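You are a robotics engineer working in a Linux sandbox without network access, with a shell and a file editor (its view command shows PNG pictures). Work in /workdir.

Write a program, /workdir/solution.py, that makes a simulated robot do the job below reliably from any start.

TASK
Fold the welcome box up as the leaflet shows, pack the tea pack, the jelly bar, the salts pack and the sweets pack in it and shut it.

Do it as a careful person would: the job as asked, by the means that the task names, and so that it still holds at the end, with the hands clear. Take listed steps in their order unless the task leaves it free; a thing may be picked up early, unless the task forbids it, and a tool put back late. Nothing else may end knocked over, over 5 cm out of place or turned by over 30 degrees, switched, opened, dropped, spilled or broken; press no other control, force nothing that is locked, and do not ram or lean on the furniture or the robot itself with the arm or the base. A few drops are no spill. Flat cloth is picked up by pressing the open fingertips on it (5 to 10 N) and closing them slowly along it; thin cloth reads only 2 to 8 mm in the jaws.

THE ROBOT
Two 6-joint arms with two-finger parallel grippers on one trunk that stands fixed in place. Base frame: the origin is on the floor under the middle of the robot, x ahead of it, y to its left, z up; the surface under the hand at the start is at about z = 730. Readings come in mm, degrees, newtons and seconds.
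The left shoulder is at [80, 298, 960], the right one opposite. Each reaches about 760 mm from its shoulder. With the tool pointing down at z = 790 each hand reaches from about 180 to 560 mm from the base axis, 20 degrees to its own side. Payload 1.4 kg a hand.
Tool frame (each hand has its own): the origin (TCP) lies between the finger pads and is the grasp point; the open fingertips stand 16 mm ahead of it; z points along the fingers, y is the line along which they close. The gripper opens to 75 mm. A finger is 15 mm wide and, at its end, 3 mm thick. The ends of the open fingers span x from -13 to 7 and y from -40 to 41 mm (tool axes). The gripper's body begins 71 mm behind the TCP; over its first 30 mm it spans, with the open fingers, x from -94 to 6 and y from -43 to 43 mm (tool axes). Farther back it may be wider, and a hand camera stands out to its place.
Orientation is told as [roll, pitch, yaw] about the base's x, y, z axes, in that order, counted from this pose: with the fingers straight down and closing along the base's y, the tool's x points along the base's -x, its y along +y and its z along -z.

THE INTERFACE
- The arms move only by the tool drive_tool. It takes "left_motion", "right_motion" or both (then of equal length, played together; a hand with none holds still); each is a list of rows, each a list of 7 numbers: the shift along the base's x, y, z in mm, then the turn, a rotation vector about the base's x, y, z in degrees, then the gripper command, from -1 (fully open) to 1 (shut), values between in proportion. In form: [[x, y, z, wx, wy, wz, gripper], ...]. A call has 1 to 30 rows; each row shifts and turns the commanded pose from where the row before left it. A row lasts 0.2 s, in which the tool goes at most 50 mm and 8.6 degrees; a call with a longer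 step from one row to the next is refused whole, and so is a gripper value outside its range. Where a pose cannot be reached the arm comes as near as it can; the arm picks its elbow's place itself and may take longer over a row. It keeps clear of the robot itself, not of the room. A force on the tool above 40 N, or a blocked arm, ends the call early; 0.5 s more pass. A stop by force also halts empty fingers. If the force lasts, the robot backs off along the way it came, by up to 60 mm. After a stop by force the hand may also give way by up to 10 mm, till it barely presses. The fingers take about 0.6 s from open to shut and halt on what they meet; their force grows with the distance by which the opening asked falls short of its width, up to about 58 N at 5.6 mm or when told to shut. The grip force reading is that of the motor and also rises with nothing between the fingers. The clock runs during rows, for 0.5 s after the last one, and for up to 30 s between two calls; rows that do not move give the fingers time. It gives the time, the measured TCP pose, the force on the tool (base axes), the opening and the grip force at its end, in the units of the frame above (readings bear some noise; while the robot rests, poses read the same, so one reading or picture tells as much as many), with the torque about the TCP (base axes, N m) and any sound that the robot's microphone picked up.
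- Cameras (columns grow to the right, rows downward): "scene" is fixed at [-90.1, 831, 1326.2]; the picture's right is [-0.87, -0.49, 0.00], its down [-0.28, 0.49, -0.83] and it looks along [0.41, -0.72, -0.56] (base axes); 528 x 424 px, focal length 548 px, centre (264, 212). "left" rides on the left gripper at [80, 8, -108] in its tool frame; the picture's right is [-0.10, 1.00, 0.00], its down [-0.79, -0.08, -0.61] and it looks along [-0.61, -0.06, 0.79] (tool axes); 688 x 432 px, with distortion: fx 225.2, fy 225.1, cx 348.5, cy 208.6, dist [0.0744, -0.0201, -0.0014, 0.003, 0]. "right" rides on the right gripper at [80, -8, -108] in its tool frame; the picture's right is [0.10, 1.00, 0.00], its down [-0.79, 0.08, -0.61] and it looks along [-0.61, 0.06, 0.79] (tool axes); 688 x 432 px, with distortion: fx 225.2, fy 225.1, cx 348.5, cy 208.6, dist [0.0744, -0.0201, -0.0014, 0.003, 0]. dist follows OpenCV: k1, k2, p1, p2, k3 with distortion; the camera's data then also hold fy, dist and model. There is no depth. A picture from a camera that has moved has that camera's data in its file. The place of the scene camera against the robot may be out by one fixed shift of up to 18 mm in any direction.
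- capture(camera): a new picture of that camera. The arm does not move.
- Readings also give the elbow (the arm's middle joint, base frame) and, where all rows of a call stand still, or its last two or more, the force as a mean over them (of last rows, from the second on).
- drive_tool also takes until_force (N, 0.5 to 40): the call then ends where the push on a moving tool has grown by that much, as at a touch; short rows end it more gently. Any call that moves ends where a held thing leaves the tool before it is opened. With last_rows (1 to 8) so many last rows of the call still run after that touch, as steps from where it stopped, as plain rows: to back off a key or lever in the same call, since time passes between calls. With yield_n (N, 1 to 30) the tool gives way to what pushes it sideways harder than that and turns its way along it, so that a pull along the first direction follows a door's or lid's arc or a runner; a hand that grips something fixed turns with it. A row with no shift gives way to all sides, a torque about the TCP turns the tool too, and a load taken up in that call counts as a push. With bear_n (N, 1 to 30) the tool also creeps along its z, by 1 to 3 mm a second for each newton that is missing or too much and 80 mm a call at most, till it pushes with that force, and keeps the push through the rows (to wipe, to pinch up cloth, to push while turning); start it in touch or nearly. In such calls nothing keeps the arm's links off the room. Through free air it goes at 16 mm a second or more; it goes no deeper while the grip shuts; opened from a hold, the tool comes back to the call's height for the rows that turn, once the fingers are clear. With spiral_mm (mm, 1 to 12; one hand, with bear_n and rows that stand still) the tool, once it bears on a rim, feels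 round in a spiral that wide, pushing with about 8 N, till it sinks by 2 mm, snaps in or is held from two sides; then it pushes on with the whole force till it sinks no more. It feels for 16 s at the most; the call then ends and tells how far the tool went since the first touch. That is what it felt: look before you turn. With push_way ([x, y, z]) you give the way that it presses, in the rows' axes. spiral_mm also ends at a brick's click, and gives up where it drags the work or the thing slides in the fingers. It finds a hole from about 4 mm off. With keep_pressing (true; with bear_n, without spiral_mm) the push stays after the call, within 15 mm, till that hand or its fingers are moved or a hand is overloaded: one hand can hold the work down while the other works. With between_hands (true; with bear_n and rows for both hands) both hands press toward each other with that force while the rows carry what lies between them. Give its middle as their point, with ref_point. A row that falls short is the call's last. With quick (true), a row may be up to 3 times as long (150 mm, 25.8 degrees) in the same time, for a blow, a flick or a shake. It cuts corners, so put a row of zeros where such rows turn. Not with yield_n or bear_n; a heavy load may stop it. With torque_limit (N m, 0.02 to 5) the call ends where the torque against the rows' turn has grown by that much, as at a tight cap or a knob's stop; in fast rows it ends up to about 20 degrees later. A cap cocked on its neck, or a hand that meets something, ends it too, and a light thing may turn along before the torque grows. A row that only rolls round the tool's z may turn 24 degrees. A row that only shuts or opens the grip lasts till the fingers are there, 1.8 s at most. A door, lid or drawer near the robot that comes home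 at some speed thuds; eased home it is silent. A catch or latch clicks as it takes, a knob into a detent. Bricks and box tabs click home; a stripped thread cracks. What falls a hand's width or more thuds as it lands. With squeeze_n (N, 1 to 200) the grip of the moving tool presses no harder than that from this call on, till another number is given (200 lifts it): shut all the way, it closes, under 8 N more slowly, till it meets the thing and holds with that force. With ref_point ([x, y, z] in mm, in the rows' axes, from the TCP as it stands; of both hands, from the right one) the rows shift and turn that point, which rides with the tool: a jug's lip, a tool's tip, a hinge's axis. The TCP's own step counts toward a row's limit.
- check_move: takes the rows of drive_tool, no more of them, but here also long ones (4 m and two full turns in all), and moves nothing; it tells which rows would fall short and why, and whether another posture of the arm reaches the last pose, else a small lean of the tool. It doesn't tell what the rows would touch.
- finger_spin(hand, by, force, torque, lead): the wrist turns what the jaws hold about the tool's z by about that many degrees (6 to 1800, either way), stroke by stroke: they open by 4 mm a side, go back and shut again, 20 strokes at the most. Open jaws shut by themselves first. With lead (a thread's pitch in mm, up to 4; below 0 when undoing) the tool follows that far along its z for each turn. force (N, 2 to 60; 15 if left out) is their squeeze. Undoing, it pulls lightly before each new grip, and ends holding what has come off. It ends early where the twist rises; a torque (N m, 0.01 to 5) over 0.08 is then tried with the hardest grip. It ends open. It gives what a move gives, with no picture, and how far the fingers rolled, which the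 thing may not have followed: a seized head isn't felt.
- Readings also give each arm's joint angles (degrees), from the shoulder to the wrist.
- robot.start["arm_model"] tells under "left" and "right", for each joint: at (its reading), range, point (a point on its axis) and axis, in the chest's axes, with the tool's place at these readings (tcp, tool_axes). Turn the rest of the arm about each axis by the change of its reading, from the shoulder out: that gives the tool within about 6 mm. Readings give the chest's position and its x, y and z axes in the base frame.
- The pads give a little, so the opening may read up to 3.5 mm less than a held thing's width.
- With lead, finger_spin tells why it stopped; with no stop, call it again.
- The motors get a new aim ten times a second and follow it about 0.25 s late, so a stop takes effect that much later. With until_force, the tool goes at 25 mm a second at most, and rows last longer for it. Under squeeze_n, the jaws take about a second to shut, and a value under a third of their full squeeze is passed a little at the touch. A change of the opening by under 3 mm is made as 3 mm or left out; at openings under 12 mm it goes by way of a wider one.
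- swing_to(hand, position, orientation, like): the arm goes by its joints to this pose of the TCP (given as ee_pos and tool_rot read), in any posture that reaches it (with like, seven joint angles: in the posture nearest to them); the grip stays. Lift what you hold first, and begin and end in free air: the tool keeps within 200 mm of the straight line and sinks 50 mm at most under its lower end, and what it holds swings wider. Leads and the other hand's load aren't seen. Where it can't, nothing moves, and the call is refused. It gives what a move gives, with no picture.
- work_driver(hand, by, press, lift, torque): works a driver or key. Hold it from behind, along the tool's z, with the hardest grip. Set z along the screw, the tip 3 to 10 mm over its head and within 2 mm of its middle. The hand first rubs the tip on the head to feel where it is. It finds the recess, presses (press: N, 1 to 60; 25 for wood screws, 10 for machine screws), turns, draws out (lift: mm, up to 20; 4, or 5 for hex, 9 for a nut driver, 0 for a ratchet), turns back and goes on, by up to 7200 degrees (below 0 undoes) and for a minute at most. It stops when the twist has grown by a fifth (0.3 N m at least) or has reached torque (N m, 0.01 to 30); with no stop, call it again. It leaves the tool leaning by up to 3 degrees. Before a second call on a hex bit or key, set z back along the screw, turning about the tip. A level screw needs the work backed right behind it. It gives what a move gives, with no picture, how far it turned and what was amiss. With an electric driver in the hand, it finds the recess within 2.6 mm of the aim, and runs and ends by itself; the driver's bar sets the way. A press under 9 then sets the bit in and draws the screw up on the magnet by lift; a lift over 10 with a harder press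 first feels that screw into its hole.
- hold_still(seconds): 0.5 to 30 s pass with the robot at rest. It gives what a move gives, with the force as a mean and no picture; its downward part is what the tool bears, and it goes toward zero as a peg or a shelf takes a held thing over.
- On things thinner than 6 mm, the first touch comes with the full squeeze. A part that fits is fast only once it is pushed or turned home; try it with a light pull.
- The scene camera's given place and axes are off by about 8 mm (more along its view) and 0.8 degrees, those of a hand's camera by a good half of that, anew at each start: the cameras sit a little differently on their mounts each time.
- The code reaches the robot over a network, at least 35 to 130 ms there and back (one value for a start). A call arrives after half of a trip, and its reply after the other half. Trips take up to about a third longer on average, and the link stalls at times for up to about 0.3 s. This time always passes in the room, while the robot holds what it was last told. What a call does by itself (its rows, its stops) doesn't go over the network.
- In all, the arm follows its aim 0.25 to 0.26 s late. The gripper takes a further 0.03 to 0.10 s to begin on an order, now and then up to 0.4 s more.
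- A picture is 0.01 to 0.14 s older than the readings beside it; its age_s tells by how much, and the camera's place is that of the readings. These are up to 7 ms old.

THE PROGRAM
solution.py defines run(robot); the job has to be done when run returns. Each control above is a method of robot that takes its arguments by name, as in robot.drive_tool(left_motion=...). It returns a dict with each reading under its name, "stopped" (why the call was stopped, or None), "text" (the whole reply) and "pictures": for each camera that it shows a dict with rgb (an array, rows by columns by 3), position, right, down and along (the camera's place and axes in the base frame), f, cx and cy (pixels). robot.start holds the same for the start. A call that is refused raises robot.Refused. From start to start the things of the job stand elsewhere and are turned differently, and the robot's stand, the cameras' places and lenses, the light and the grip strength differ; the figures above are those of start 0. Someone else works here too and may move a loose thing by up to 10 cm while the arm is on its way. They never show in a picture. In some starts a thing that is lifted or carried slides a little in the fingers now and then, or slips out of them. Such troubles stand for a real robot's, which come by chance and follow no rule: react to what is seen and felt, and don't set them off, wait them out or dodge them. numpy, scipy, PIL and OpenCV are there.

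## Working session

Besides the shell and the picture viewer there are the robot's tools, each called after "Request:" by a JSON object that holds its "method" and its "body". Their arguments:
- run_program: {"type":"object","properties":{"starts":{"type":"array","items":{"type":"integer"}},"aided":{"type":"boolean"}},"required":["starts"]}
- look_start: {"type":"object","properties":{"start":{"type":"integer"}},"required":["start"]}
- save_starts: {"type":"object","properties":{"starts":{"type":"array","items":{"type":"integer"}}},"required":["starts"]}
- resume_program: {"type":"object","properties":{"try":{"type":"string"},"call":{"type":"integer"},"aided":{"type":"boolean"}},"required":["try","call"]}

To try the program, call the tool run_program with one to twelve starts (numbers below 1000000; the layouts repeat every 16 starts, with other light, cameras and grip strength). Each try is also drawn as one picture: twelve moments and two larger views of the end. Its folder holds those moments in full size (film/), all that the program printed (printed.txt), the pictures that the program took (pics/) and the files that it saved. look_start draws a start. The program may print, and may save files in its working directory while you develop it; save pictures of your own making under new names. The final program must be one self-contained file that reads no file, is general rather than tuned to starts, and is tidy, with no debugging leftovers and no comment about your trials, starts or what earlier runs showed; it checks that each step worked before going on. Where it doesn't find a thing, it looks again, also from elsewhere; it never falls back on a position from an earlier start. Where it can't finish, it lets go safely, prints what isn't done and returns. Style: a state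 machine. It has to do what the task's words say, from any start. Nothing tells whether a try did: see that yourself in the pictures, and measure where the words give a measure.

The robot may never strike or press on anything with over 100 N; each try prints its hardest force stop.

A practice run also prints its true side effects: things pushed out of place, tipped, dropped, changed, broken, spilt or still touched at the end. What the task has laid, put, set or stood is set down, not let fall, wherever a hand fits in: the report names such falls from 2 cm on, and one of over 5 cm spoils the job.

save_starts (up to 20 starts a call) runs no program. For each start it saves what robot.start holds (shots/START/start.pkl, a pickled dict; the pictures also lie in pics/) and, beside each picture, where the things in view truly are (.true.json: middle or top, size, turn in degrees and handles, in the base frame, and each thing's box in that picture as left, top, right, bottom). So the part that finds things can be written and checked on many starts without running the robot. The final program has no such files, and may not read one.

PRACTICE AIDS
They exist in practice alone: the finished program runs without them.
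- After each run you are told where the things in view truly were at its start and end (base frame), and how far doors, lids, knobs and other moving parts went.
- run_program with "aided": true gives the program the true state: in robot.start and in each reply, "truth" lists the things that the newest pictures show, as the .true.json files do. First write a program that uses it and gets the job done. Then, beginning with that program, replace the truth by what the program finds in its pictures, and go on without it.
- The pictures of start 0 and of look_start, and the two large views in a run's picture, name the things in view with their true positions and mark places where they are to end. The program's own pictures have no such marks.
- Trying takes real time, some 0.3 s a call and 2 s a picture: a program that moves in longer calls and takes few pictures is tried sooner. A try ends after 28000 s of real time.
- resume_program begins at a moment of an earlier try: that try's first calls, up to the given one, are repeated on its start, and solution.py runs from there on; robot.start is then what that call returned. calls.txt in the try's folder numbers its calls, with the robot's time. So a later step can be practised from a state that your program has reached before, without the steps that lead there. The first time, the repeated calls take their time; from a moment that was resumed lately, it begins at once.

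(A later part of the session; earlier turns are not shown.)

```bash
cd /workdir; ls runs | tail -2; cat runs/078*/out.txt | cut -c1-210
```

```text
077_start7
078_start0
resume (np.float64(0.0), '/workdir/runs/077_start0/mark_277.pkl')
  278 stand_front:31 r(-12 58 111) e(-3 -3 1) F(1 0 0) B(380 -4 0)-3 BW=59 FW=68 RBE=80 RFE=81 ROW=39 
  279 stand_front:32 look r d (2 -1 -1) err (-1 4 0) 
  280 stand_front:33 r(-10 57 23) e(0 -2 1) F(0 0 0) B(380 -4 0)-3 BW=59 FW=68 LFE=83 RBE=80 RFE=81 ROW=39 
  281 stand_front:34 r(-8 60 1) e(-1 -5 -1) F(-3 0 15) B(380 -4 0)-3 BW=59 FW=68 LFE=83 RBE=80 RFE=81 ROW=39 
  282 stand_front:38 r(-10 59 1) e(-3 -4 -1) F(-4 0 14) w48.0 B(381 -4 0)-3 BW=60 FW=92 LFE=88 RBE=80 RFE=88 ROW=36 
  283 stand_front:38 r(-12 60 1) e(-2 -4 -1) F(-2 0 12) w44.9 B(383 -4 0)-3 BW=60 FW=92 LFE=88 RBE=80 RFE=88 ROW=36 
  284 stand_back:51 l(9 94 88) e(-6 2 -4) F(0 0 1) w35.6 B(383 -4 0)-3 FW=92 LBE=79 LFE=88 LOW=36 RBE=80 RFE=88 ROW=36 
  285 stand_back:52 look l d (0 1 0) err (-5 4 1) LFE~83/88 RFE~82/88 ROW~40/36
  286 stand_back:54 l(41 94 34) e(1 0 1) F(0 0 -1) w35.6 B(383 -4 0)-3 FW=92 LBE=79 LFE=88 LOW=36 RBE=80 RFE=88 ROW=36 
  287 stand_back:55 l(40 89 32) e(0 -2 -1) F(0 0 0) w1.1 B(383 -4 0)-3 FW=92 LBE=90 LFE=88 LOW=36 RBE=80 RFE=88 ROW=36 
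  288 stand_back:56 l(28 89 22) e(2 -1 2) F(-1 -1 7) w1.1 B(383 -4 0)-3 FW=92 LBE=90 LFE=88 LOW=36 RBE=80 RFE=88 ROW=36 
  289 stand_back:57 l(27 90 20) e(1 0 0) F(-3 0 12) w1.1 B(383 -4 0)-3 FW=92 LBE=90 LFE=88 LOW=36 RBE=80 RFE=88 ROW=36 
  290 release_front:63 r(-12 58 2) e(0 2 2) F(-1 0 2) w44.4 B(383 -4 0)-3 FW=92 LBE=91 LFE=88 LOW=36 RBE=80 RFE=88 ROW=36 
  291 release_front:65 r(-15 60 110) e(0 -2 -2) F(1 0 -1) w72.2 B(385 -4 0)-2 BW=79 FW=82 LBE=90 LFE=83 LOW=35 RFE=81 
  292 release_front:66 r(-36 243 130) e(-1 -3 0) F(0 0 0) w60.3 B(385 -4 0)-2 BW=79 FW=82 LBE=90 LFE=83 LOW=35 
  293 lock:285 look r d (-2 1 1) err (-5 4 0) FW~91/82 LBE~77/90
  294 roll_side:99 r(-2 202 45) e(-2 -2 1) F(1 -1 1) B(385 -4 0)-2 BW=79 LBE=90 LFE=83 LOW=35 ROW=36 
  295 roll_side:100 r(-1 179 44) e(-1 -2 -1) F(0 -1 -1) B(385 -4 0)-2 BW=79 LBE=90 LFE=83 LOW=35 ROW=36 
  296 roll_side:101 r(-17 118 88) e(-2 -1 1) F(-1 0 -1) w40.5 B(383 -3 1)-3 LBE=91 LFE=83 LOW=35 RBE=85 RFE=85 ROW=72 RWT=3 
  297 roll_side:102 r(-19 70 84) e(-4 1 1) F(0 -1 2) w40.5 B(382 -2 0)-4 LBE=92 LFE=83 LOW=35 RBE=104 RFE=104 RIW=13 ROW=93 RWT=20 
  298 roll_side:107 r(-19 65 77) e(-4 1 1) F(0 -1 2) w37.4 B(382 -2 0)-4 LBE=92 LFE=83 LOW=35 RBE=104 RFE=104 RIW=14 ROW=93 RWT=36 
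  299 roll_side:107 r(-18 61 66) e(-3 0 -2) F(0 -1 3) w40.5 B(382 -2 0)-4 LBE=92 LFE=83 LOW=35 RBE=100 RFE=99 RIW=14 ROW=92 RWT=64 
  300 roll_side:107 r(-19 62 56) e(-4 -2 -2) F(0 -1 4) w40.5 B(382 -2 0)-4 LBE=92 LFE=83 LOW=35 RBE=100 RFE=100 RIW=38 ROW=92 RWT=63 
  301 roll_side:107 r(-19 66 47) e(-4 -5 -2) F(1 1 3) w37.6 B(382 -2 0)-4 LBE=92 LFE=83 LOW=35 RBE=96 RFE=96 RIW=73 ROW=91 RWT=56 
  302 roll_side:107 r(-18 69 41) e(-3 -4 -2) F(-1 1 3) w31.7 B(382 -2 0)-4 LBE=92 LFE=83 LOW=35 RBE=91 RFE=91 RIW=90 ROW=90 RWT=54 
  303 roll_side:107 r(-16 71 38) e(-1 -1 2) F(-1 1 4) w24.2 B(383 -2 0)-4 LBE=92 LFE=83 LOW=35 RBE=89 RFE=89 RIW=98 ROW=89 RWT=52 
  304 roll_side:107 r(-13 75 37) e(2 2 5) F(-2 1 6) w15.4 B(385 -4 0)-3 LBE=91 LFE=83 LOW=35 RBE=89 RFE=89 RIW=108 ROW=89 RWT=49 
  305 roll_side:107 r(-12 80 37) e(3 3 7) F(-3 -1 6) w11.2 B(385 -4 0)-2 LBE=90 LFE=83 LOW=35 RBE=90 RFE=90 RIW=117 ROW=90 RWT=49 
  306 press_home:113 r(-13 86 36) e(5 4 10) F(-1 0 7) w5.9 B(385 -4 0)-2 LBE=90 LFE=83 LOW=35 RBE=90 RFE=90 RIW=122 ROW=90 RWT=55 
  307 press_home:121 r(-12 86 36) e(6 4 8) F(-1 -1 7) w6.2 B(385 -4 0)-2 LBE=90 LFE=83 LOW=35 RBE=90 RFE=90 RIW=121 ROW=90 RWT=56 
  308 press_home:124 r(-13 88 34) e(5 2 6) F(-4 0 17) w5.9 B(386 -4 0)-2 LBE=90 LFE=83 LOW=35 RBE=90 RFE=90 RIW=121 ROW=90 RWT=58 
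  309 press_home:124 r(-11 88 26) e(7 2 6) F(-4 0 22) w5.9 B(386 -4 0)-2 LBE=90 LFE=83 LOW=35 RBE=90 RFE=90 RIW=121 ROW=90 RWT=58 
  310 press_home:125 r(-10 87 28) e(9 3 2) F(2 1 0) w5.7 B(386 -4 0)-2 LBE=90 LFE=83 LOW=35 RBE=90 RFE=90 RIW=123 ROW=90 RWT=57 
  311 press_home:121 r(-10 87 28) e(8 3 0) F(0 2 0) w5.5 B(386 -3 1)-3/1 LBE=91 LFE=83 LOW=35 RBE=90 RFE=90 RIW=123 ROW=90 RWT=57 
  312 press_home:124 r(-12 88 25) e(6 2 -3) F(-2 2 14) w5.5 B(386 -4 0)-3 LBE=91 LFE=83 LOW=35 RBE=90 RFE=90 RIW=123 ROW=90 RWT=56 
  313 press_home:124 r(-14 90 21) e(4 1 1) F(-6 1 27) w5.5 B(386 -4 0)-3 LBE=91 LFE=83 LOW=35 RBE=90 RFE=90 RIW=123 ROW=90 RWT=56 
  314 press_home:125 r(-11 86 27) e(7 4 6) F(0 0 3) w5.5 B(386 -3 0)-3 LBE=91 LFE=83 LOW=35 RBE=90 RFE=90 RIW=123 ROW=90 RWT=56 
  315 press_home:121 r(-11 86 29) e(7 4 1) F(2 2 -1) w5.5 B(385 -3 1)-3 LBE=91 LFE=83 LOW=35 RBE=90 RFE=90 RIW=124 ROW=90 RWT=56 
  316 press_home:124 r(-13 88 25) e(5 2 -3) F(-4 2 16) w5.5 B(385 -3 0)-3 LBE=91 LFE=83 LOW=35 RBE=90 RFE=90 RIW=124 ROW=90 RWT=56 
  317 press_home:124 r(-15 89 21) e(3 1 1) F(-6 0 28) w5.5 B(385 -3 0)-3 LBE=91 LFE=83 LOW=35 RBE=90 RFE=90 RIW=124 ROW=90 RWT=56 
  318 press_home:125 r(-11 87 27) e(7 3 6) F(-1 1 6) w5.5 B(386 -3 0)-3 LBE=91 LFE=83 LOW=35 RBE=90 RFE=90 RIW=124 ROW=90 RWT=56 
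  319 press_home:121 r(-11 87 28) e(7 4 0) F(2 2 0) w5.5 B(386 -3 0)-3 LBE=91 LFE=83 LOW=35 RBE=90 RFE=90 RIW=124 ROW=90 RWT=56 
  320 press_home:124 r(-13 89 24) e(5 1 -4) F(-5 2 22) w5.5 B(386 -3 0)-3 LBE=91 LFE=83 LOW=35 RBE=90 RFE=90 RIW=124 ROW=90 RWT=56 
  321 press_home:124 r(-15 90 20) e(3 1 0) F(-7 1 29) w5.5 B(386 -3 0)-3 LBE=91 LFE=83 LOW=35 RBE=90 RFE=90 RIW=124 ROW=90 RWT=56 
  322 press_home:125 r(-11 87 27) e(7 4 6) F(-1 0 3) w5.5 B(386 -3 0)-3 LBE=91 LFE=83 LOW=35 RBE=90 RFE=90 RIW=124 ROW=90 RWT=56 
  323 release_pinch:72 r(-11 87 27) e(7 4 0) F(1 1 -1) w5.5 B(386 -3 0)-3 LBE=91 LFE=83 LOW=35 RBE=90 RFE=90 RIW=124 ROW=90 RWT=56 
  324 release_pinch:74 r(-13 86 27) e(5 4 0) F(0 0 0) w36.5 B(386 -3 0)-3 LBE=91 LFE=83 LOW=35 RBE=89 RFE=89 RIW=108 ROW=89 RWT=46 
  325 release_pinch:75 r(-40 93 115) e(-2 -2 -2) F(-1 -1 0) w36.5 B(386 -4 0)-3 BW=82 LBE=91 LFE=82 LOW=35 RFE=81 RIW=75 RWT=32 
  326 park:20 r(-36 243 131) e(-1 -3 1) F(-1 0 1) w59.4 B(386 -4 0)-3 BW=82 FW=82 LBE=91 LFE=82 LOW=35 RWT=32 
  327 release_pinch:72 l(28 88 21) e(3 -2 2) F(1 -1 1) w1.1 B(388 -4 0)-2 BW=82 FW=82 LBE=90 LFE=82 LOW=35 RWT=32 
  328 release_pinch:74 l(28 89 20) e(3 -1 1) F(0 -1 0) w36.1 B(388 -4 0)-2 BW=80 FW=82 LBE=79 LFE=82 LOW=35 RWT=32 
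  329 release_pinch:75 l(2 93 103) e(-3 4 -7) F(0 0 0) w36.1 B(388 -4 0)-2 BW=80 FW=82 LBE=79 LFE=82 LOW=35 RWT=32 
  330 park:20 l(-36 245 129) e(-1 5 -1) F(-2 0 0) w60.1 B(388 -4 0)-2 LFE=82 LOW=35 RFE=81 RIW=75 RLW=-12 ROW=50 RWT=32 
  331 inspect:61 l(-35 245 129) e(0 5 -1) F(1 0 0) w60.1 | r(-36 243 131) e(-1 -3 1) F(0 0 1) w59.4 B(388 -4 0)-2 LFE=82 LOW=35 RFE=81 RIW=75 RLW=-12 ROW=50 RWT=32 
= 332 review 0.76  err (-2 4 0) FW~83/nan BW~81/nan LOW~36/35 LIW~-3/1 ROW~51/50 RWT~98/32 RIW~-1/75
  334 park:20 l(-36 244 129) e(-1 4 -1) F(-1 0 0) w60.1 | r(-36 243 130) e(-1 -3 0) F(-1 0 0) w59.4 B(388 -4 0)-2 LFE=82 LOW=35 RFE=81 RIW=75 RLW=-12 ROW=50 RWT=32 
# LOCK 277-334 t=528 B(388 -4 0)-2 LFE=82 LOW=35 RFE=81 RIW=75 RLW=-12 ROW=50 RWT=32
  335 stand_front:31 r(-3 58 110) e(1 -3 0) F(-1 -1 0) B(388 -4 0)-2 BW=80 FW=82 RBE=80 RFE=81 RIW=75 RLW=-12 ROW=50 RWT=32 
  336 stand_front:32 look r d (2 -1 -1) err (-2 4 0) LIW~-3/1 RWT~98/32 RIW~-1/75
  337 stand_front:33 r(-3 57 23) e(1 -2 1) F(-2 -1 0) B(388 -4 0)-2 BW=80 FW=82 RBE=80 RFE=81 RIW=75 RLW=-12 ROW=50 RWT=32 
  338 stand_front:34 r(-2 58 0) e(-1 -3 -2) F(-3 1 15) B(388 -4 0)-2 BW=80 FW=82 LFE=82 RBE=80 RFE=81 RIW=75 ROW=43 RWT=32 
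  339 stand_front:38 r(-5 58 0) e(-3 -3 -2) F(-5 0 15) w54.6 B(387 -4 0)-2 BW=79 FW=92 LFE=89 RBE=80 RFE=89 RIW=74 ROW=43 RWT=32 
  340 stand_front:38 r(-5 57 1) e(0 -2 -1) F(-2 1 12) w49.5 B(390 -4 0)-1 BW=78 FW=92 LFE=88 RBE=80 RFE=88 RIW=74 ROW=43 RWT=32 
  341 stand_back:51 l(1 91 82) e(-3 -2 -3) F(0 1 2) w36.1 B(390 -4 0)-1 FW=92 LBE=79 LFE=88 LOW=34 RBE=80 RFE=88 RIW=74 ROW=43 
  342 stand_back:52 look l d (0 2 0) err (-5 4 0) LFE~84/88 RFE~82/88 ROW~51/43 RIW~-1/74
  343 stand_back:54 l(30 96 24) e(0 2 0) F(0 0 -1) w36.1 B(390 -4 0)-1 FW=92 LBE=79 LFE=88 LOW=34 RBE=80 RFE=88 RIW=74 ROW=43 
  344 stand_back:55 l(28 92 24) e(-2 0 -1) F(0 1 0) w1.1 B(391 -3 0)-1 FW=92 LBE=89 LFE=88 LOW=34 RBE=80 RFE=88 RIW=74 ROW=43 
  345 stand_back:56 l(25 91 20) e(-1 1 0) F(-1 -1 4) w1.1 B(391 -3 0)-1 FW=92 LBE=89 LFE=88 LOW=34 RBE=80 RFE=88 RIW=74 ROW=43 
  346 stand_back:57 l(24 93 18) e(-2 3 -2) F(-2 -2 10) w1.1 B(391 -3 0)-1 FW=92 LBE=89 LFE=88 LOW=34 RBE=80 RFE=88 RIW=74 ROW=43 
  347 release_front:63 r(-4 55 2) e(0 1 2) F(0 0 3) w49.5 B(391 -3 0)-1 FW=92 LBE=89 LFE=88 LOW=34 RBE=80 RFE=88 RIW=74 ROW=43 
  348 release_front:65 r(-8 58 111) e(1 -3 -1) F(1 0 0) w72.6 B(392 -4 0)0 BW=83 FW=82 LBE=89 LFE=83 LOW=34 RFE=81 RIW=74 
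  349 release_front:66 r(-35 242 129) e(0 -2 -1) F(-1 0 -1) w59.0 B(392 -4 0)0 BW=83 FW=82 LBE=89 LFE=83 LOW=34 RWT=31 
  350 lock:285 look r d (-3 5 0) err (-6 1 0) FW~91/82 LBE~79/89 RWT~98/31
  351 roll_side:99 r(1 204 46) e(1 -4 2) F(0 0 1) B(393 -4 0)0 BW=84 LBE=88 LFE=83 LOW=34 RIW=74 ROW=41 RWT=31 
  352 roll_side:100 r(0 180 43) e(0 -3 -2) F(1 -1 -1) B(393 -4 0)0 BW=84 LBE=88 LFE=83 LOW=34 RIW=74 ROW=41 RWT=31 
  353 roll_side:101 r(-16 119 88) e(-1 -2 1) F(-1 1 0) w40.0 B(393 -4 0)0 LBE=88 LFE=83 LOW=34 RFE=81 RIW=74 ROW=41 RWT=31 
  354 roll_side:102 r(-21 69 81) e(-6 3 -3) F(0 0 0) w42.9 B(394 -4 0)1 LBE=88 LFE=83 LOW=34 RBE=80 RFE=81 RIW=74 ROW=41 RWT=31 
  355 roll_side:107 r(-21 66 73) e(-6 0 -4) F(-1 0 0) w38.9 B(394 -4 0)1 LBE=88 LFE=83 LOW=34 RBE=80 RFE=81 RIW=82 ROW=41 RWT=34 
  356 roll_side:107 r(-22 64 72) e(-7 -2 5) F(-4 -4 12) w41.8 B(394 -4 0)1 LBE=88 LFE=83 LOW=34 RBE=80 RFE=80 RIW=79 ROW=40 RWT=39 
  357 roll_side:107 r(-21 64 71) e(-6 -4 13) F(-7 -7 18) w38.5 B(394 -4 0)1 LBE=88 LFE=83 LOW=34 RBE=82 RFE=84 RIW=71 ROW=41 RWT=48 
  358 roll_side:107 r(-21 65 69) e(-6 -4 19) F(-9 -8 26) w38.5 B(394 -4 0)1 LBE=88 LFE=83 LOW=34 RBE=82 RFE=85 RIW=64 ROW=41 RWT=55 
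  359 roll_side:107 r(-21 69 62) e(-6 -4 19) F(-10 -5 25) w31.0 B(394 -4 0)1 LBE=88 LFE=83 LOW=34 RBE=86 RFE=88 RIW=63 ROW=42 RWT=56 
  360 roll_side:107 r(-21 91 43) e(-6 -21 7) F(-1 -1 4) w24.2 B(394 -4 0)1 LBE=88 LFE=83 LOW=34 RBE=73 RFE=74 RIW=76 ROW=19 RWT=50 
  361 roll_side:107 r(-14 106 35) e(1 -28 3) F(0 0 1) w16.5 B(397 -4 1)0/1 LBE=89 LFE=83 LOW=34 RBE=74 RFE=54 RIW=86 ROW=3 RWT=42 
!! 361 roll_side:107 stopped in row 1 (right hand): the held thing left the tool; the comma (0 -1 0) (0 0 1) 
  362 roll_side:107 l(26 94 17) e(0 1 -3) F(-3 2 12) w1.1 B(395 -4 0)1 LBE=89 LFE=82 LOW=34 RBE=74 RFE=55 RIW=86 ROW=4 RWT=42 
  363 roll_side:107 r(-15 103 34) e(0 -26 2) F(0 -5 5) w17.2 B(395 -4 0)1 LBE=89 LFE=82 LOW=34 RBE=74 RFE=56 RIW=87 ROW=3 RWT=42 
  364 roll_side:107 r(-15 106 34) e(0 -23 3) F(-1 -2 6) w15.0 B(395 -4 0)1 LBE=89 LFE=83 LOW=34 RBE=74 RFE=55 RIW=68 RWT=62 
  365 press_home:113 r(-14 112 34) e(4 -21 8) F(-1 -2 9) w15.0 B(396 -4 0)1 LBE=89 LFE=85 LOW=34 RBE=74 RFE=54 RIW=76 RWT=53 
  366 press_home:117 r(-17 91 17) e(1 0 0) F(0 0 1) w19.1 B(396 -4 0)1 LBE=89 LFE=83 LOW=34 RBE=87 RFE=87 RIW=119 ROW=11 RWT=50 
  367 press_home:118 r(-16 85 17) e(2 5 0) F(0 0 0) w1.1 B(396 -5 0)1 LBE=88 LFE=83 LOW=34 RBE=87 RFE=89 RIW=120 ROW=12 RWT=50 
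  368 press_home:120 r(-19 87 24) e(-1 3 -4) F(0 0 0) w12.1 B(396 -5 0)1 LBE=88 LFE=83 LOW=34 RBE=86 RFE=86 RIW=114 ROW=11 RWT=48 
  369 press_home:121 r(-18 86 25) e(0 5 -3) F(0 0 1) w1.5 B(396 -5 1)1/1 LBE=88 LFE=83 LOW=34 RBE=88 RFE=89 RIW=114 ROW=16 RWT=48 
  370 press_home:124 r(-18 87 20) e(0 4 -8) F(1 1 9) w1.5 B(396 -5 0)1 LBE=88 LFE=83 LOW=34 RBE=88 RFE=88 RIW=117 ROW=15 RWT=48 
  371 press_home:124 r(-14 87 13) e(4 3 -7) F(-1 2 15) w1.5 B(396 -5 0)1 LBE=88 LFE=88 LOW=33 RBE=88 RFE=88 RIW=121 ROW=15 RWT=50 
  372 press_home:125 r(-12 86 15) e(6 4 2) F(0 0 0) w1.5 B(396 -5 0)1 LBE=88 LFE=88 LOW=33 RBE=88 RFE=88 RIW=121 ROW=15 RWT=50 
  373 press_home:120 r(-20 89 26) e(-2 1 -2) F(-1 0 0) w11.4 B(396 -5 0)1 LBE=88 LFE=83 LOW=33 RBE=85 RFE=85 RIW=112 ROW=11 RWT=48 
  374 press_home:121 r(-19 87 27) e(-1 3 -1) F(1 1 1) w1.3 B(397 -6 0)2 LBE=88 LFE=83 LOW=33 RBE=80 RFE=88 RIW=74 ROW=14 RWT=32 
  375 press_home:124 r(-15 89 20) e(3 2 -8) F(2 1 12) w1.3 B(397 -6 0)2 LBE=88 LFE=83 LOW=33 RBE=80 RFE=88 RIW=74 ROW=14 RWT=32 
  376 press_home:124 r(-14 90 15) e(4 1 -5) F(-4 0 23) w1.3 B(397 -6 0)2 LBE=88 LFE=88 LOW=33 RBE=80 RFE=87 RIW=74 RWT=32 
  377 press_home:125 r(-12 87 18) e(6 4 3) F(1 0 0) w1.3 B(397 -6 0)2 LBE=88 LFE=88 LOW=33 RBE=80 RFE=88 RIW=74 ROW=14 RWT=32 
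  378 press_home:120 r(-20 90 25) e(-2 1 -3) F(1 1 -1) w12.3 B(397 -6 0)2 LBE=88 LFE=86 LOW=33 RBE=80 RFE=81 RIW=74 ROW=14 RWT=32 
  379 press_home:121 r(-21 88 24) e(-3 2 -4) F(0 0 0) w1.3 B(398 -7 0)2 LBE=88 LFE=86 LOW=33 RBE=80 RFE=88 RIW=74 ROW=14 RWT=32 
  380 press_home:124 r(-19 90 18) e(-1 1 -10) F(-1 2 13) w1.3 B(398 -7 0)2 LBE=88 LFE=88 LOW=33 RBE=80 RFE=88 RIW=74 ROW=14 RWT=32 
  381 press_home:124 r(-20 90 16) e(-2 0 -4) F(-6 0 28) w1.3 B(398 -7 0)2 LBE=88 LFE=88 LOW=33 RBE=80 RFE=88 RIW=74 ROW=14 RWT=32 
  382 press_home:125 r(-17 87 20) e(1 3 4) F(-2 -1 5) w1.3 B(398 -7 0)2 LBE=88 LFE=88 LOW=33 RBE=80 RFE=88 RIW=74 ROW=14 RWT=32 
  383 press_home:120 r(-22 89 24) e(-4 1 -4) F(1 0 -2) w12.3 B(398 -7 0)2 LBE=88 LFE=86 LOW=33 RBE=80 RFE=81 RIW=74 ROW=14 RWT=32 
  384 press_home:121 r(-21 88 25) e(-3 2 -3) F(1 0 0) w1.3 B(398 -7 0)2 LBE=88 LFE=86 LOW=33 RBE=80 RFE=88 RIW=74 ROW=14 RWT=32 
  385 press_home:124 r(-18 91 16) e(0 0 -12) F(-1 1 16) w1.3 B(398 -7 0)2 LBE=88 LFE=88 LOW=33 RBE=80 RFE=87 RIW=74 ROW=14 RWT=32 
  386 press_home:124 r(-17 90 15) e(1 0 -5) F(-4 0 25) w1.3 B(398 -7 0)2 LBE=88 LFE=88 LOW=33 RBE=80 RFE=87 RIW=74 ROW=7 RWT=32 
  387 press_home:125 r(-16 89 17) e(2 2 2) F(-2 0 5) w1.3 B(398 -7 0)2 LBE=88 LFE=88 LOW=33 RBE=80 RFE=88 RIW=74 ROW=14 RWT=32 
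  388 release_pinch:72 r(-16 87 18) e(2 3 0) F(0 0 2) w1.3 B(398 -7 0)2 LBE=88 LFE=88 LOW=33 RBE=80 RFE=88 RIW=74 ROW=14 RWT=32 
  389 release_pinch:74 r(-19 88 17) e(-1 2 -1) F(0 1 0) w36.3 B(398 -7 0)2 LBE=88 LFE=86 LOW=33 RBE=80 RFE=81 RIW=72 ROW=12 RWT=30 
  390 release_pinch:75 r(-42 90 104) e(-4 1 -4) F(-1 0 0) w36.3 B(398 -7 0)2 BW=84 FW=84 LBE=88 LFE=86 LOW=33 RFE=81 RIW=72 
  391 park:20 r(-39 237 129) e(-4 3 -1) F(-1 0 0) w60.3 B(399 -7 0)2 BW=84 FW=84 LBE=88 LFE=86 LOW=33 RIW=72 
  392 release_pinch:72 l(29 91 20) e(3 -2 2) F(0 0 1) w1.1 B(399 -7 0)2 BW=84 FW=83 LBE=88 LFE=86 LOW=33 RIW=72 
  393 release_pinch:74 l(26 94 17) e(-1 1 -1) F(0 0 1) w36.1 B(398 -5 0)2 BW=80 FW=82 LBE=79 LFE=83 LOW=30 RIW=72 
  394 release_pinch:75 l(2 96 98) e(-4 3 -10) F(0 1 0) w36.1 B(398 -5 0)2 BW=80 FW=82 LBE=79 LFE=83 LOW=30 RIW=72 
  395 park:20 l(-41 243 123) e(-6 3 -7) F(0 0 1) w60.1 B(398 -5 0)2 LFE=83 LOW=30 RFE=81 RIW=72 RLW=-12 ROW=14 RWT=30 
  396 inspect:61 l(-41 244 123) e(-6 4 -7) F(0 0 1) w60.1 | r(-40 238 128) e(-5 2 -2) F(-1 0 0) w60.3 B(398 -5 0)2 LFE=83 LOW=30 RFE=81 RIW=72 RLW=-12 ROW=14 RWT=30 
= 397 review 0.75  err (-4 5 0) FW~83/nan BW~81/nan LOW~30/30 LWT~5/1 LIW~-5/1 ROW~12/14 RWT~97/30 RIW~2/72
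< truncated 107 characters >0)2 LFE=83 LOW=30 RFE=81 RIW=72 RLW=-12 ROW=14 RWT=30 
# LOCK 334-399 t=632 B(398 -5 0)2 LFE=83 LOW=30 RFE=81 RIW=72 RLW=-12 ROW=14 RWT=30
  402 slide:69 l(-21 65 105) e(-6 3 -5) F(0 0 0) | r(-18 60 108) e(-3 1 -2) F(-1 -1 -1) B(398 -5 0)2 LBE=79 LFE=83 LOW=30 RBE=80 RFE=81 RIW=72 RLW=-12 
  403 slide:71 look l d (1 2 -1) err (-4 5 0) LWT~6/1 RIW~3/72
  404 slide:71 look r d (2 1 -3) err (-5 5 0) LWT~6/1 RIW~4/72
  405 slide:73 l(-19 64 22) e(-4 2 -3) F(0 0 1) | r(-18 59 23) e(-3 3 -2) F(0 0 0) B(398 -5 0)2 FW=82 LBE=79 LFE=83 LOW=30 RBE=80 RFE=81 RIW=72 ROW=14 RWT=30 
  406 slide:74 l(-19 66 -1) e(-4 4 -2) F(-1 1 6) | r(-19 61 0) e(-4 1 0) F(0 0 4) B(398 -5 0)2 FW=82 LBE=79 LFE=74 LOW=30 RBE=80 RFE=81 RIW=72 ROW=14 RWT=30 
  407 slide:82 l(-8 62 -1) e(7 0 -2) F(3 0 4) | r(-15 59 1) e(0 3 1) F(2 0 3) B(388 -6 0)0 FW=81 LBE=79 LFE=71 LOW=31 RBE=80 RFE=80 RIW=72 ROW=15 RWT=30 
  408 slide:85 l(-25 63 -1) e(7 -4 -2) F(2 0 4) | r(-22 61 1) e(-1 4 0) F(1 0 4) B(380 -6 0)1 FW=77 LBE=79 LFE=62 LOW=28 RBE=80 RFE=78 RIW=72 ROW=16 RWT=30 
  409 slide:86 l(-31 70 102) e(-6 7 -7) F(0 0 -1) | r(-27 59 109) e(-5 2 -2) F(-1 -1 -1) B(379 -5 0)1 FW=76 LBE=79 LFE=65 LOW=28 RBE=80 RFE=78 RIW=72 
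  410 inspect:61 l(-42 243 126) e(-7 3 -4) F(0 0 -1) w60.5 | r(-38 237 127) e(-3 3 -3) F(-1 -1 0) w60.1 B(379 -5 0)1 LFE=65 LOW=28 RFE=78 RIW=72 RLW=-12 ROW=16 RWT=30 
= 411 review 0.67  err (-2 6 0) LFE~84/65 RWT~96/30 RIW~4/72
  413 park:20 l(-42 243 126) e(-7 3 -4) F(0 0 0) w60.5 | r(-38 235 128) e(-3 5 -2) F(-1 0 1) w60.1 B(379 -5 0)1 LFE=65 LOW=28 RFE=78 RIW=72 RLW=-12 ROW=16 RWT=30 
  414 stand_front:31 r(-6 52 108) e(-2 3 -2) F(-1 -2 0) w73.7 B(379 -5 0)1 BW=76 FW=76 RBE=80 RFE=78 RIW=72 RLW=-12 ROW=16 RWT=30 
  415 stand_front:32 look r d (2 0 -1) err (-2 5 0) FW~81/76 LIW~-4/1 RWT~96/30 RIW~4/72
  416 stand_front:33 r(-6 51 23) e(-2 4 1) F(-1 0 0) w73.7 B(379 -5 0)1 BW=76 FW=76 LFE=65 RBE=80 RFE=78 RIW=72 ROW=16 RWT=30 
  417 stand_front:34 r(-4 55 0) e(-3 0 -2) F(-4 0 15) w73.3 B(379 -5 0)1 BW=76 FW=76 LFE=66 RBE=80 RFE=78 RIW=72 ROW=16 RWT=30 
  418 stand_front:38 r(-7 55 0) e(-4 0 -2) F(-3 0 15) w51.7 B(380 -5 0)1 BW=76 FW=92 LFE=65 RBE=80 RFE=78 RIW=72 RLW=-12 RWT=30 
  419 stand_front:38 r(-10 54 0) e(-3 1 -2) F(-3 0 14) w48.8 B(380 -5 0)1 BW=76 FW=92 LFE=65 RBE=80 RFE=78 RIW=72 RLW=-12 RWT=30 
  420 stand_back:51 l(1 94 81) e(-5 0 -4) F(1 -1 0) w35.9 B(380 -5 0)1 FW=92 LBE=79 LFE=65 RBE=80 RFE=78 RIW=72 RWT=30 
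  421 stand_back:52 look l d (1 2 2) err (-2 4 0) FW~87/92 LFE~84/65 LOW~28/0 RFE~82/78 ROW~14/0 RWT~96/30 RIW~4/72
  422 stand_back:54 l(26 94 23) e(-4 0 -2) F(1 -1 0) w35.9 B(380 -5 0)1 FW=92 LBE=79 LFE=65 RBE=80 RFE=78 
  423 stand_back:55 l(25 90 21) e(-5 -1 -4) F(0 -1 0) w1.1 B(380 -5 0)1 FW=92 LBE=89 LFE=65 RBE=80 RFE=78 RIW=72 
  424 stand_back:56 l(22 90 16) e(-4 0 -4) F(-2 1 3) w1.1 B(380 -5 0)1 FW=92 LBE=90 LFE=65 RBE=80 RFE=78 RIW=72 
  425 stand_back:57 l(22 92 15) e(-4 1 -5) F(-4 0 14) w1.1 B(380 -5 0)1 FW=92 LBE=90 LFE=65 RBE=80 RFE=78 RIW=72 
  426 release_front:63 r(-13 50 3) e(-3 3 3) F(-1 0 1) w47.7 B(380 -5 1)1/1 FW=89 LBE=90 LFE=65 LOW=6 RBE=80 RFE=78 RIW=72 ROW=12 
  427 release_front:65 r(-20 51 110) e(-2 0 -3) F(-2 0 -1) w71.7 B(380 -5 0)1 BW=83 FW=82 LBE=90 LFE=66 LOW=10 RFE=78 
  428 release_front:66 r(-36 238 129) e(-1 2 -1) F(0 0 0) w59.8 B(381 -5 0)1 BW=83 FW=82 LBE=90 LFE=66 LOW=10 RIW=72 
  429 lock:285 look r d (0 2 1) err (-3 4 0) LID~-4/-0 LFE~84/66 LBE~80/90 LOW~28/10 LWT~6/0 LIW~-4/0 RIW~4/72
  430 raise_side:19 r(-14 160 7) e(1 4 0) F(1 0 0) w69.7 B(381 -5 0)0 LBE=90 LFE=66 LOW=10 RBE=80 RFE=78 RIW=76 ROW=17 RWT=32 
  431 raise_side:20 r(-19 90 47) e(-4 9 -1) F(-1 -1 0) w70.0 B(379 -3 1)-1/1 LBE=92 LFE=66 LOW=10 RBE=89 RFE=89 RIW=74 ROW=87 RWT=32 
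  432 raise_side:21 r(-18 216 89) e(-3 4 -4) F(0 0 0) w69.7 B(379 -3 0)-1 BW=83 FW=78 LBE=92 LFE=66 LOW=10 RIW=74 RWT=32 
  433 roll_side:99 r(-1 194 45) e(-2 6 1) F(0 0 1) B(379 -3 0)-1 BW=83 LBE=92 LFE=66 LOW=10 RIW=74 ROW=39 RWT=32 
  434 roll_side:100 r(-2 172 43) e(-2 5 -2) F(0 0 0) B(379 -3 0)-1 BW=83 LBE=92 LFE=66 LOW=10 RBE=80 RIW=74 ROW=39 RWT=32 
  435 roll_side:101 r(-18 112 87) e(-3 5 -1) F(0 0 0) w40.3 B(380 -3 0)-1 LBE=92 LFE=66 LOW=10 RBE=80 RFE=81 RIW=74 ROW=39 RWT=32 
  436 roll_side:102 r(-21 63 81) e(-6 8 -2) F(-2 0 -1) w40.3 B(380 -3 0)-1 LBE=92 LFE=66 LOW=10 RBE=80 RFE=81 RIW=78 ROW=39 RWT=33 
  437 roll_side:107 r(-21 61 75) e(-6 4 -2) F(0 -2 2) w40.3 B(380 -3 0)-1 LBE=92 LFE=66 LOW=10 RBE=80 RFE=83 RIW=83 ROW=39 RWT=35 
  438 roll_side:107 r(-21 52 77) e(-6 9 10) F(-4 -2 11) w40.0 B(380 -3 0)-1 LBE=92 LFE=66 LOW=10 RBE=97 RFE=108 RIW=81 ROW=51 RWT=36 
  439 roll_side:107 r(-21 49 77) e(-6 11 20) F(-6 -4 18) w39.8 B(380 -3 0)-1 LBE=92 LFE=66 LOW=10 RBE=107 RFE=118 RIW=80 ROW=55 RWT=37 
  440 roll_side:107 r(-21 48 75) e(-6 13 25) F(-8 -6 24) w36.1 B(380 -3 0)-1 LBE=92 LFE=66 LOW=10 RBE=120 RFE=125 RIW=80 ROW=58 RWT=37 
  441 roll_side:107 r(-20 49 68) e(-5 15 25) F(-8 -4 23) w32.6 B(380 -3 0)-1 LBE=92 LFE=66 LOW=10 RBE=126 RFE=129 RIW=80 ROW=60 RWT=37 
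  442 roll_side:107 r(-20 54 62) e(-5 16 25) F(-7 -1 21) w24.2 B(380 -3 0)-1 LBE=92 LFE=66 LOW=10 RBE=129 RFE=130 RIW=80 ROW=61 RWT=37 
  443 roll_side:107 r(-19 60 58) e(-4 17 26) F(-8 -1 20) w17.2 B(380 -3 0)-1 LBE=92 LFE=66 LOW=10 RBE=130 RFE=131 RIW=80 ROW=61 RWT=37 
  444 roll_side:107 r(-16 63 58) e(-1 20 28) F(-8 1 19) w11.4 B(381 -3 0)0 LBE=92 LFE=66 LOW=10 RBE=129 RFE=131 RIW=83 ROW=61 RWT=33 
  445 press_home:113 r(-12 70 57) e(6 21 31) F(-8 -2 20) B(383 -3 0)0 LBE=91 LFE=66 LOW=10 RBE=132 RFE=134 RIW=84 ROW=62 RWT=32 
  446 press_home:121 r(-12 70 57) e(6 21 29) F(-8 -1 18) B(383 -3 0)0 LBE=91 LFE=66 LOW=10 RBE=134 RFE=135 RIW=84 ROW=63 RWT=32 
  447 press_home:124 r(-14 71 52) e(3 20 24) F(-10 -1 30) B(383 -3 0)0 LBE=91 LFE=66 LOW=10 RBE=136 RFE=138 RIW=85 ROW=63 RWT=31 
  450 press_home:124 r(-11 66 60) e(7 24 40) F(0 -1 1) B(386 -1 1)0/1 LBE=92 LFE=66 LOW=10 RBE=106 RFE=117 RIW=84 ROW=60 RWT=32 
!! 450 press_home:124 stopped in row 2 (right hand): the force on the tool passed its limit  (0 1 0) (0 -1 1) 
While locking the side walls: stopped in row 2 (right hand): the force on the tool passed its limit at 43 N (the readings are from after the stop); the commanded pose is now the measured one
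  451 withdraw:113 l(19 93 9) e(-3 0 -2) F(0 0 1) w17.2 B(380 1 0)-3 LBE=85 LFE=63 LOW=10 RBE=80 RFE=81 RIW=80 ROW=42 RWT=33 
  452 withdraw:115 l(-1 114 142) e(-6 1 -6) F(0 0 -1) w17.2 B(380 1 0)-2 BW=80 FW=80 LFE=66 RBE=80 RFE=81 RIW=80 RLW=-12 ROW=42 RWT=33 
  453 withdraw:113 r(-25 75 70) e(0 -1 0) F(-1 0 0) w16.1 B(380 1 0)-2 BW=79 FW=80 LFE=66 RBE=80 RFE=81 RIW=80 RLW=-12 ROW=36 RWT=33 
  454 withdraw:115 r(-37 96 149) e(0 0 -3) F(-1 0 0) w16.1 B(380 1 0)-2 LBE=79 LFE=66 RBE=80 RFE=81 RIW=75 RLW=-12 ROW=36 RWT=32 
  455 inspect:61 l(-40 241 127) e(-5 1 -3) F(1 -1 0) w60.1 | r(-35 240 131) e(0 0 1) F(0 0 0) w59.6 B(380 1 0)-2 LFE=66 LOW=11 RFE=81 RIW=75 RLW=-12 ROW=36 RWT=32 
= 456 review 0.76  err (-4 7 0) FW~81/nan BW~82/nan LFE~84/66 LOW~10/11 LWT~6/0 LIW~-3/0 ROW~37/36 RWT~96/32 RIW~8/75
  458 park:20 l(-41 241 127) e(-6 1 -3) F(-1 0 0) w60.1 | r(-33 239 131) e(2 1 1) F(1 0 0) w59.6 B(380 1 0)-2 LFE=66 LOW=11 RFE=81 RIW=75 RLW=-12 ROW=36 RWT=32 
# LOCK 399-458 t=718 B(380 1 0)-2 LFE=66 LOW=11 RFE=81 RIW=75 RLW=-12 ROW=36 RWT=32
  459 stand_front:31 r(-5 56 112) e(-1 -1 2) F(-2 0 -1) B(380 1 0)-2 BW=79 FW=80 RBE=80 RFE=81 RIW=75 RLW=-12 ROW=36 RWT=32 
  460 stand_front:32 look r d (1 1 -1) err (-3 7 0) RWT~96/32 RIW~8/75
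  461 stand_front:33 r(-3 56 24) e(1 -1 2) F(0 0 0) B(380 1 0)-2 BW=79 FW=80 RBE=80 RFE=81 RIW=75 RLW=-12 ROW=36 RWT=32 
  462 stand_front:34 r(-1 58 0) e(0 -3 -1) F(-3 0 14) B(380 1 0)-2 BW=79 FW=80 RBE=80 RFE=81 RIW=74 RLW=-12 ROW=36 RWT=32 
  463 stand_front:38 r(-4 59 0) e(-3 -3 -2) F(-3 0 15) w53.5 B(381 0 0)-2 BW=78 FW=92 LFE=65 RBE=80 RFE=88 RIW=74 RLW=-12 ROW=35 RWT=32 
  464 stand_front:38 r(-6 58 1) e(-2 -3 -1) F(-5 0 16) w52.6 B(381 0 0)-2 BW=78 FW=92 LFE=65 RBE=80 RFE=88 RIW=74 RLW=-12 ROW=35 RWT=32 
  465 stand_back:51 l(-1 93 84) e(-5 0 0) F(0 0 0) w36.1 B(381 0 0)-2 FW=92 LBE=79 LFE=65 RBE=80 RFE=88 RIW=74 ROW=35 RWT=32 
  466 stand_back:52 look l d (1 2 2) err (-3 6 0) LFE~83/65 LOW~9/0 RFE~82/88 RWT~96/32 RIW~8/74
  467 stand_back:54 l(26 92 23) e(-3 -1 -1) F(0 -1 1) w36.1 B(381 0 0)-2 FW=92 LBE=79 LFE=65 RBE=80 RFE=88 RIW=74 ROW=35 RWT=32 
  468 stand_back:55 l(26 91 22) e(-3 -1 -2) F(-2 0 1) w1.1 B(382 1 0)-2 FW=92 LBE=89 LFE=65 RBE=80 RFE=88 RIW=74 ROW=35 RWT=32 
  469 stand_back:56 l(23 89 19) e(-3 -2 -1) F(-1 0 4) w1.1 B(382 1 0)-2 FW=92 LBE=89 LFE=65 RBE=80 RFE=88 RIW=74 ROW=35 RWT=32 
  470 stand_back:57 l(23 91 17) e(-3 1 -3) F(-4 1 12) w1.1 B(382 1 0)-2 FW=92 LBE=90 LFE=65 RBE=80 RFE=88 RIW=74 ROW=35 RWT=32 
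  471 release_front:63 r(-7 55 3) e(0 2 2) F(-1 0 1) w50.6 B(382 1 0)-2 FW=92 LBE=90 LFE=65 RBE=80 RFE=88 RIW=74 ROW=35 RWT=32 
  472 release_front:65 r(-12 56 111) e(-1 0 -1) F(1 1 0) w71.5 B(382 0 0)-2 BW=84 FW=82 LBE=90 LFE=66 LOW=10 RFE=81 RIW=74 
  473 release_front:66 r(-34 240 131) e(1 0 1) F(0 0 2) w59.6 B(382 0 0)-2 BW=84 FW=82 LBE=90 LFE=66 LOW=10 RWT=32 
  474 lock:285 look r d (-1 2 1) err (-3 5 1) FW~91/82 LFE~83/66 LBE~81/90 LWT~7/0 RWT~96/32
  475 roll_side:99 r(1 203 46) e(1 -3 2) F(0 -1 0) B(382 0 0)-2 BW=84 LBE=90 LFE=66 LOW=10 RIW=74 ROW=35 RWT=32 
  476 roll_side:100 r(-1 177 44) e(-1 0 0) F(0 -1 0) B(382 0 0)-2 BW=84 LBE=90 LFE=66 LOW=10 RIW=74 ROW=35 RWT=32 
  477 roll_side:101 r(-16 115 89) e(-1 2 2) F(1 2 -1) w40.5 B(382 0 0)-2 LBE=90 LFE=66 LOW=10 RBE=80 RFE=81 RIW=74 ROW=35 RWT=32 
  478 roll_side:102 r(-21 69 83) e(-6 3 0) F(-2 0 1) w40.5 B(383 0 0)-2 LBE=90 LFE=66 LOW=10 RBE=80 RFE=81 RIW=77 ROW=35 RWT=32 
  479 roll_side:107 r(-21 66 74) e(-6 0 -2) F(0 0 0) w37.4 B(383 0 0)-2 LBE=90 LFE=66 LOW=10 RBE=80 RFE=81 RIW=84 ROW=35 RWT=35 
  480 roll_side:107 r(-21 59 75) e(-6 2 8) F(-3 -2 10) w40.3 B(383 0 0)-2 LBE=90 LFE=66 LOW=10 RBE=94 RFE=98 RIW=83 ROW=42 RWT=38 
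  481 roll_side:107 r(-21 59 74) e(-6 2 16) F(-8 -7 22) w40.0 B(383 1 0)-2 LBE=90 LFE=66 LOW=10 RBE=99 RFE=102 RIW=77 ROW=43 RWT=45 
  482 roll_side:107 r(-21 59 72) e(-6 2 23) F(-9 -7 25) w36.7 B(383 1 0)-2 LBE=90 LFE=66 LOW=10 RBE=110 RFE=111 RIW=75 ROW=45 RWT=46 
  483 roll_side:107 r(-16 60 65) e(-1 4 22) F(-7 -4 23) w30.8 B(387 4 0)-1 LBE=90 LFE=66 LOW=10 RBE=114 RFE=114 RIW=75 ROW=46 RWT=46 
  484 roll_side:107 r(-15 65 59) e(0 5 23) F(-6 -2 19) w24.2 B(387 4 0)-1 LBE=90 LFE=66 LOW=10 RBE=115 RFE=115 RIW=75 ROW=46 RWT=46 
  485 roll_side:107 r(-15 76 55) e(0 2 23) F(-6 -2 15) w17.4 B(387 4 0)-1 LBE=90 LFE=66 LOW=10 RBE=95 RFE=99 RIW=75 ROW=41 RWT=46 
  486 roll_side:107 r(-10 90 33) e(5 -7 2) F(-1 0 2) w11.0 B(387 4 0)-1 LBE=90 LFE=66 LOW=10 RBE=79 RFE=78 RIW=103 ROW=7 RWT=45 
  487 press_home:113 r(-9 86 31) e(9 4 5) F(0 0 2) w1.3 B(388 3 0)0 LBE=89 LFE=66 LOW=10 RBE=80 RFE=88 RIW=74 ROW=22 RWT=32 
  488 press_home:121 r(-9 85 32) e(9 5 4) F(0 1 2) w1.3 B(388 3 0)0 LBE=89 LFE=66 LOW=10 RBE=80 RFE=88 RIW=74 ROW=22 RWT=32 
  489 press_home:124 r(-7 88 25) e(11 3 -3) F(2 1 7) w1.3 B(388 3 0)0 LBE=89 LFE=65 LOW=6 RBE=80 RFE=87 RIW=74 ROW=22 RWT=32 
  490 press_home:124 r(-5 89 22) e(13 1 2) F(-2 1 18) w1.3 B(388 3 0)0 LBE=89 LFE=65 RBE=80 RFE=87 RIW=74 ROW=3 RWT=32 
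  491 press_home:125 r(-3 87 25) e(15 3 3) F(1 2 1) w1.3 B(388 3 1)0/1 LBE=89 LFE=65 RBE=80 RFE=87 RIW=74 ROW=15 RWT=32 
  492 press_home:121 r(-4 86 32) e(14 5 4) F(1 1 -1) w1.3 B(388 3 4)-1/4 LBE=89 LFE=66 LOW=9 RBE=80 RFE=88 RIW=74 ROW=18 RWT=32 
  493 press_home:124 r(-8 87 22) e(10 3 -6) F(0 2 14) w1.3 B(386 3 0)-1 LBE=90 LFE=65 RBE=80 RFE=88 RIW=74 ROW=18 RWT=32 
  494 press_home:124 r(-9 88 20) e(9 2 0) F(-5 0 25) w1.3 B(386 3 0)-1 LBE=90 LFE=65 RBE=80 RFE=88 RIW=74 ROW=18 RWT=32 
  495 press_home:125 r(-7 85 24) e(11 5 5) F(1 1 1) w1.3 B(386 3 0)-1 LBE=90 LFE=65 RBE=80 RFE=88 RIW=74 ROW=18 RWT=32 
  496 press_home:121 r(-7 84 30) e(11 6 2) F(0 1 0) w1.3 B(386 4 3)-2/3 LBE=90 LFE=65 LOW=6 RBE=80 RFE=89 RIW=74 ROW=18 RWT=32 
  497 press_home:124 r(-10 87 22) e(8 4 -6) F(-2 2 14) w1.5 B(386 4 0)-2 LBE=90 LFE=65 RBE=80 RFE=88 RIW=74 ROW=18 RWT=32 
  498 press_home:124 r(-12 88 18) e(6 2 -2) F(-4 1 26) w1.3 B(386 4 0)-2 LBE=90 LFE=65 RBE=80 RFE=88 RIW=74 ROW=18 RWT=32 
  499 press_home:125 r(-8 84 24) e(10 6 6) F(0 1 1) w1.5 B(386 4 0)-2 LBE=90 LFE=65 RBE=80 RFE=88 RIW=74 ROW=18 RWT=32 
  500 press_home:121 r(-8 84 32) e(10 6 4) F(2 2 0) w1.3 B(386 4 4)-2/4 LBE=90 LFE=66 LOW=9 RBE=80 RFE=90 RIW=74 ROW=18 RWT=32 
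  501 press_home:124 r(-10 87 21) e(8 3 -7) F(-1 3 17) w1.3 B(385 3 0)-2 LBE=90 LFE=65 RBE=80 RFE=89 RIW=74 ROW=18 RWT=32 
  502 press_home:124 r(-12 88 19) e(6 3 -1) F(-5 2 26) w1.3 B(385 3 0)-2 LBE=90 LFE=65 RBE=80 RFE=89 RIW=74 ROW=18 RWT=32 
  503 press_home:125 r(-8 85 24) e(10 5 5) F(0 1 0) w1.3 B(385 3 0)-2 LBE=90 LFE=65 RBE=80 RFE=89 RIW=74 ROW=18 RWT=32 
  504 release_pinch:72 r(-8 84 27) e(10 7 2) F(1 2 0) w1.3 B(385 3 1)-2/1 LBE=90 LFE=65 LOW=3 RBE=80 RFE=90 RIW=74 ROW=18 RWT=32 
  505 release_pinch:74 r(-15 88 25) e(4 2 0) F(1 0 1) w36.3 B(385 3 0)-2 LBE=90 LFE=66 LOW=10 RBE=80 RFE=81 RIW=68 ROW=13 RWT=28 
  506 release_pinch:75 r(-39 92 112) e(-1 -1 -3) F(0 0 -1) w36.3 B(385 3 0)-2 BW=85 LBE=90 LFE=66 LOW=10 RFE=81 RIW=67 RLW=-12 
  507 park:20 r(-35 242 129) e(0 -2 -1) F(-1 0 0) w60.3 B(385 3 0)-2 BW=85 FW=82 LBE=90 LFE=66 LOW=10 RIW=67 
  508 release_pinch:72 l(26 91 18) e(1 0 2) F(1 1 1) w1.1 B(386 3 0)-2 BW=85 FW=82 LBE=90 LFE=66 LOW=10 RIW=67 
  509 release_pinch:74 l(22 91 16) e(-3 1 -1) F(1 -1 0) w36.1 B(385 3 0)-2 BW=80 FW=82 LBE=79 LFE=63 LOW=10 RIW=67 
  510 release_pinch:75 l(0 91 100) e(-6 0 -7) F(0 0 -1) w36.1 B(385 3 0)-2 BW=80 FW=82 LBE=79 LFE=66 LOW=10 RIW=67 
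  511 park:20 l(-39 241 126) e(-4 1 -4) F(-1 0 0) w60.1 B(385 3 0)-2 LFE=66 LOW=10 RFE=81 RIW=67 RLW=-12 ROW=18 RWT=28 
  512 inspect:61 l(-40 242 126) e(-5 2 -4) F(-1 0 0) w60.1 | r(-35 242 129) e(0 -2 -1) F(1 0 0) w60.3 B(385 3 0)-2 LFE=66 LOW=10 RFE=81 RIW=67 RLW=-12 ROW=18 RWT=28 
= 513 review 0.73  err (-2 6 1) FW~82/nan BW~82/nan LFE~83/66 LOW~8/10 LWT~5/0 ROW~17/18 RWT~82/28 RIW~8/67
  515 park:20 l(-39 240 126) e(-4 0 -4) F(-1 0 0) w60.1 | r(-35 241 130) e(0 -1 0) F(-1 0 1) w60.3 B(385 3 0)-2 LFE=66 LOW=10 RFE=81 RIW=67 RLW=-12 ROW=18 RWT=28 
# LOCK 458-515 t=808 B(385 3 0)-2 LFE=66 LOW=10 RFE=81 RIW=67 RLW=-12 ROW=18 RWT=28
  516 withdraw:113 l(-41 240 123) e(-2 0 -3) F(0 0 1) B(385 3 0)-2 LFE=66 LOW=10 RFE=81 RIW=67 RLW=-12 ROW=18 RWT=28 
  517 withdraw:115 l(-47 259 164) e(-6 -1 -7) F(0 0 0) B(385 3 0)-2 LFE=66 RBE=80 RFE=81 RIW=67 RLW=-12 ROW=18 RWT=28 
  518 withdraw:113 r(-36 242 129) e(0 -1 -1) F(1 0 0) B(385 3 0)-2 LFE=66 RBE=80 RFE=81 RIW=67 RLW=-12 ROW=18 RWT=28 
  519 withdraw:115 r(-40 262 173) e(-2 -1 -2) F(1 1 0) B(385 3 0)-2 LFE=66 LOW=10 RFE=81 RIW=67 RLW=-12 ROW=18 RWT=28 
Gave up: locking the side walls didn't work. Not done: locking the side walls; packing; folding the lid's wings; shutting the lid
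```

```bash
cd /workdir; grep -l -i "click" runs/*/out.txt runs/*/printed.txt 2>/dev/null | tr '\n' ' '; ls src_old w | tr '\n' ' '
```

```text
runs/061_start13/out.txt runs/064_start13/out.txt src_old: a_geometry.py b_carton.py c_vision.py d_motion.py  w: __pycache__ aid.py cal.pkl dry.py dry_src.py ed.py f.sh film.py fit3.pkl go.sh gx.sh leaf.png lib.py matplotlib_free.py o.sh old ov.py pk.py pnp.py rp.py rr.py s.sh scenes0.png scenes1.png sh.py sheet.py show.sh summ.py t.png t2.png v1.py v2.py v3.py v4.py v5.py x1.py x2.py 
```

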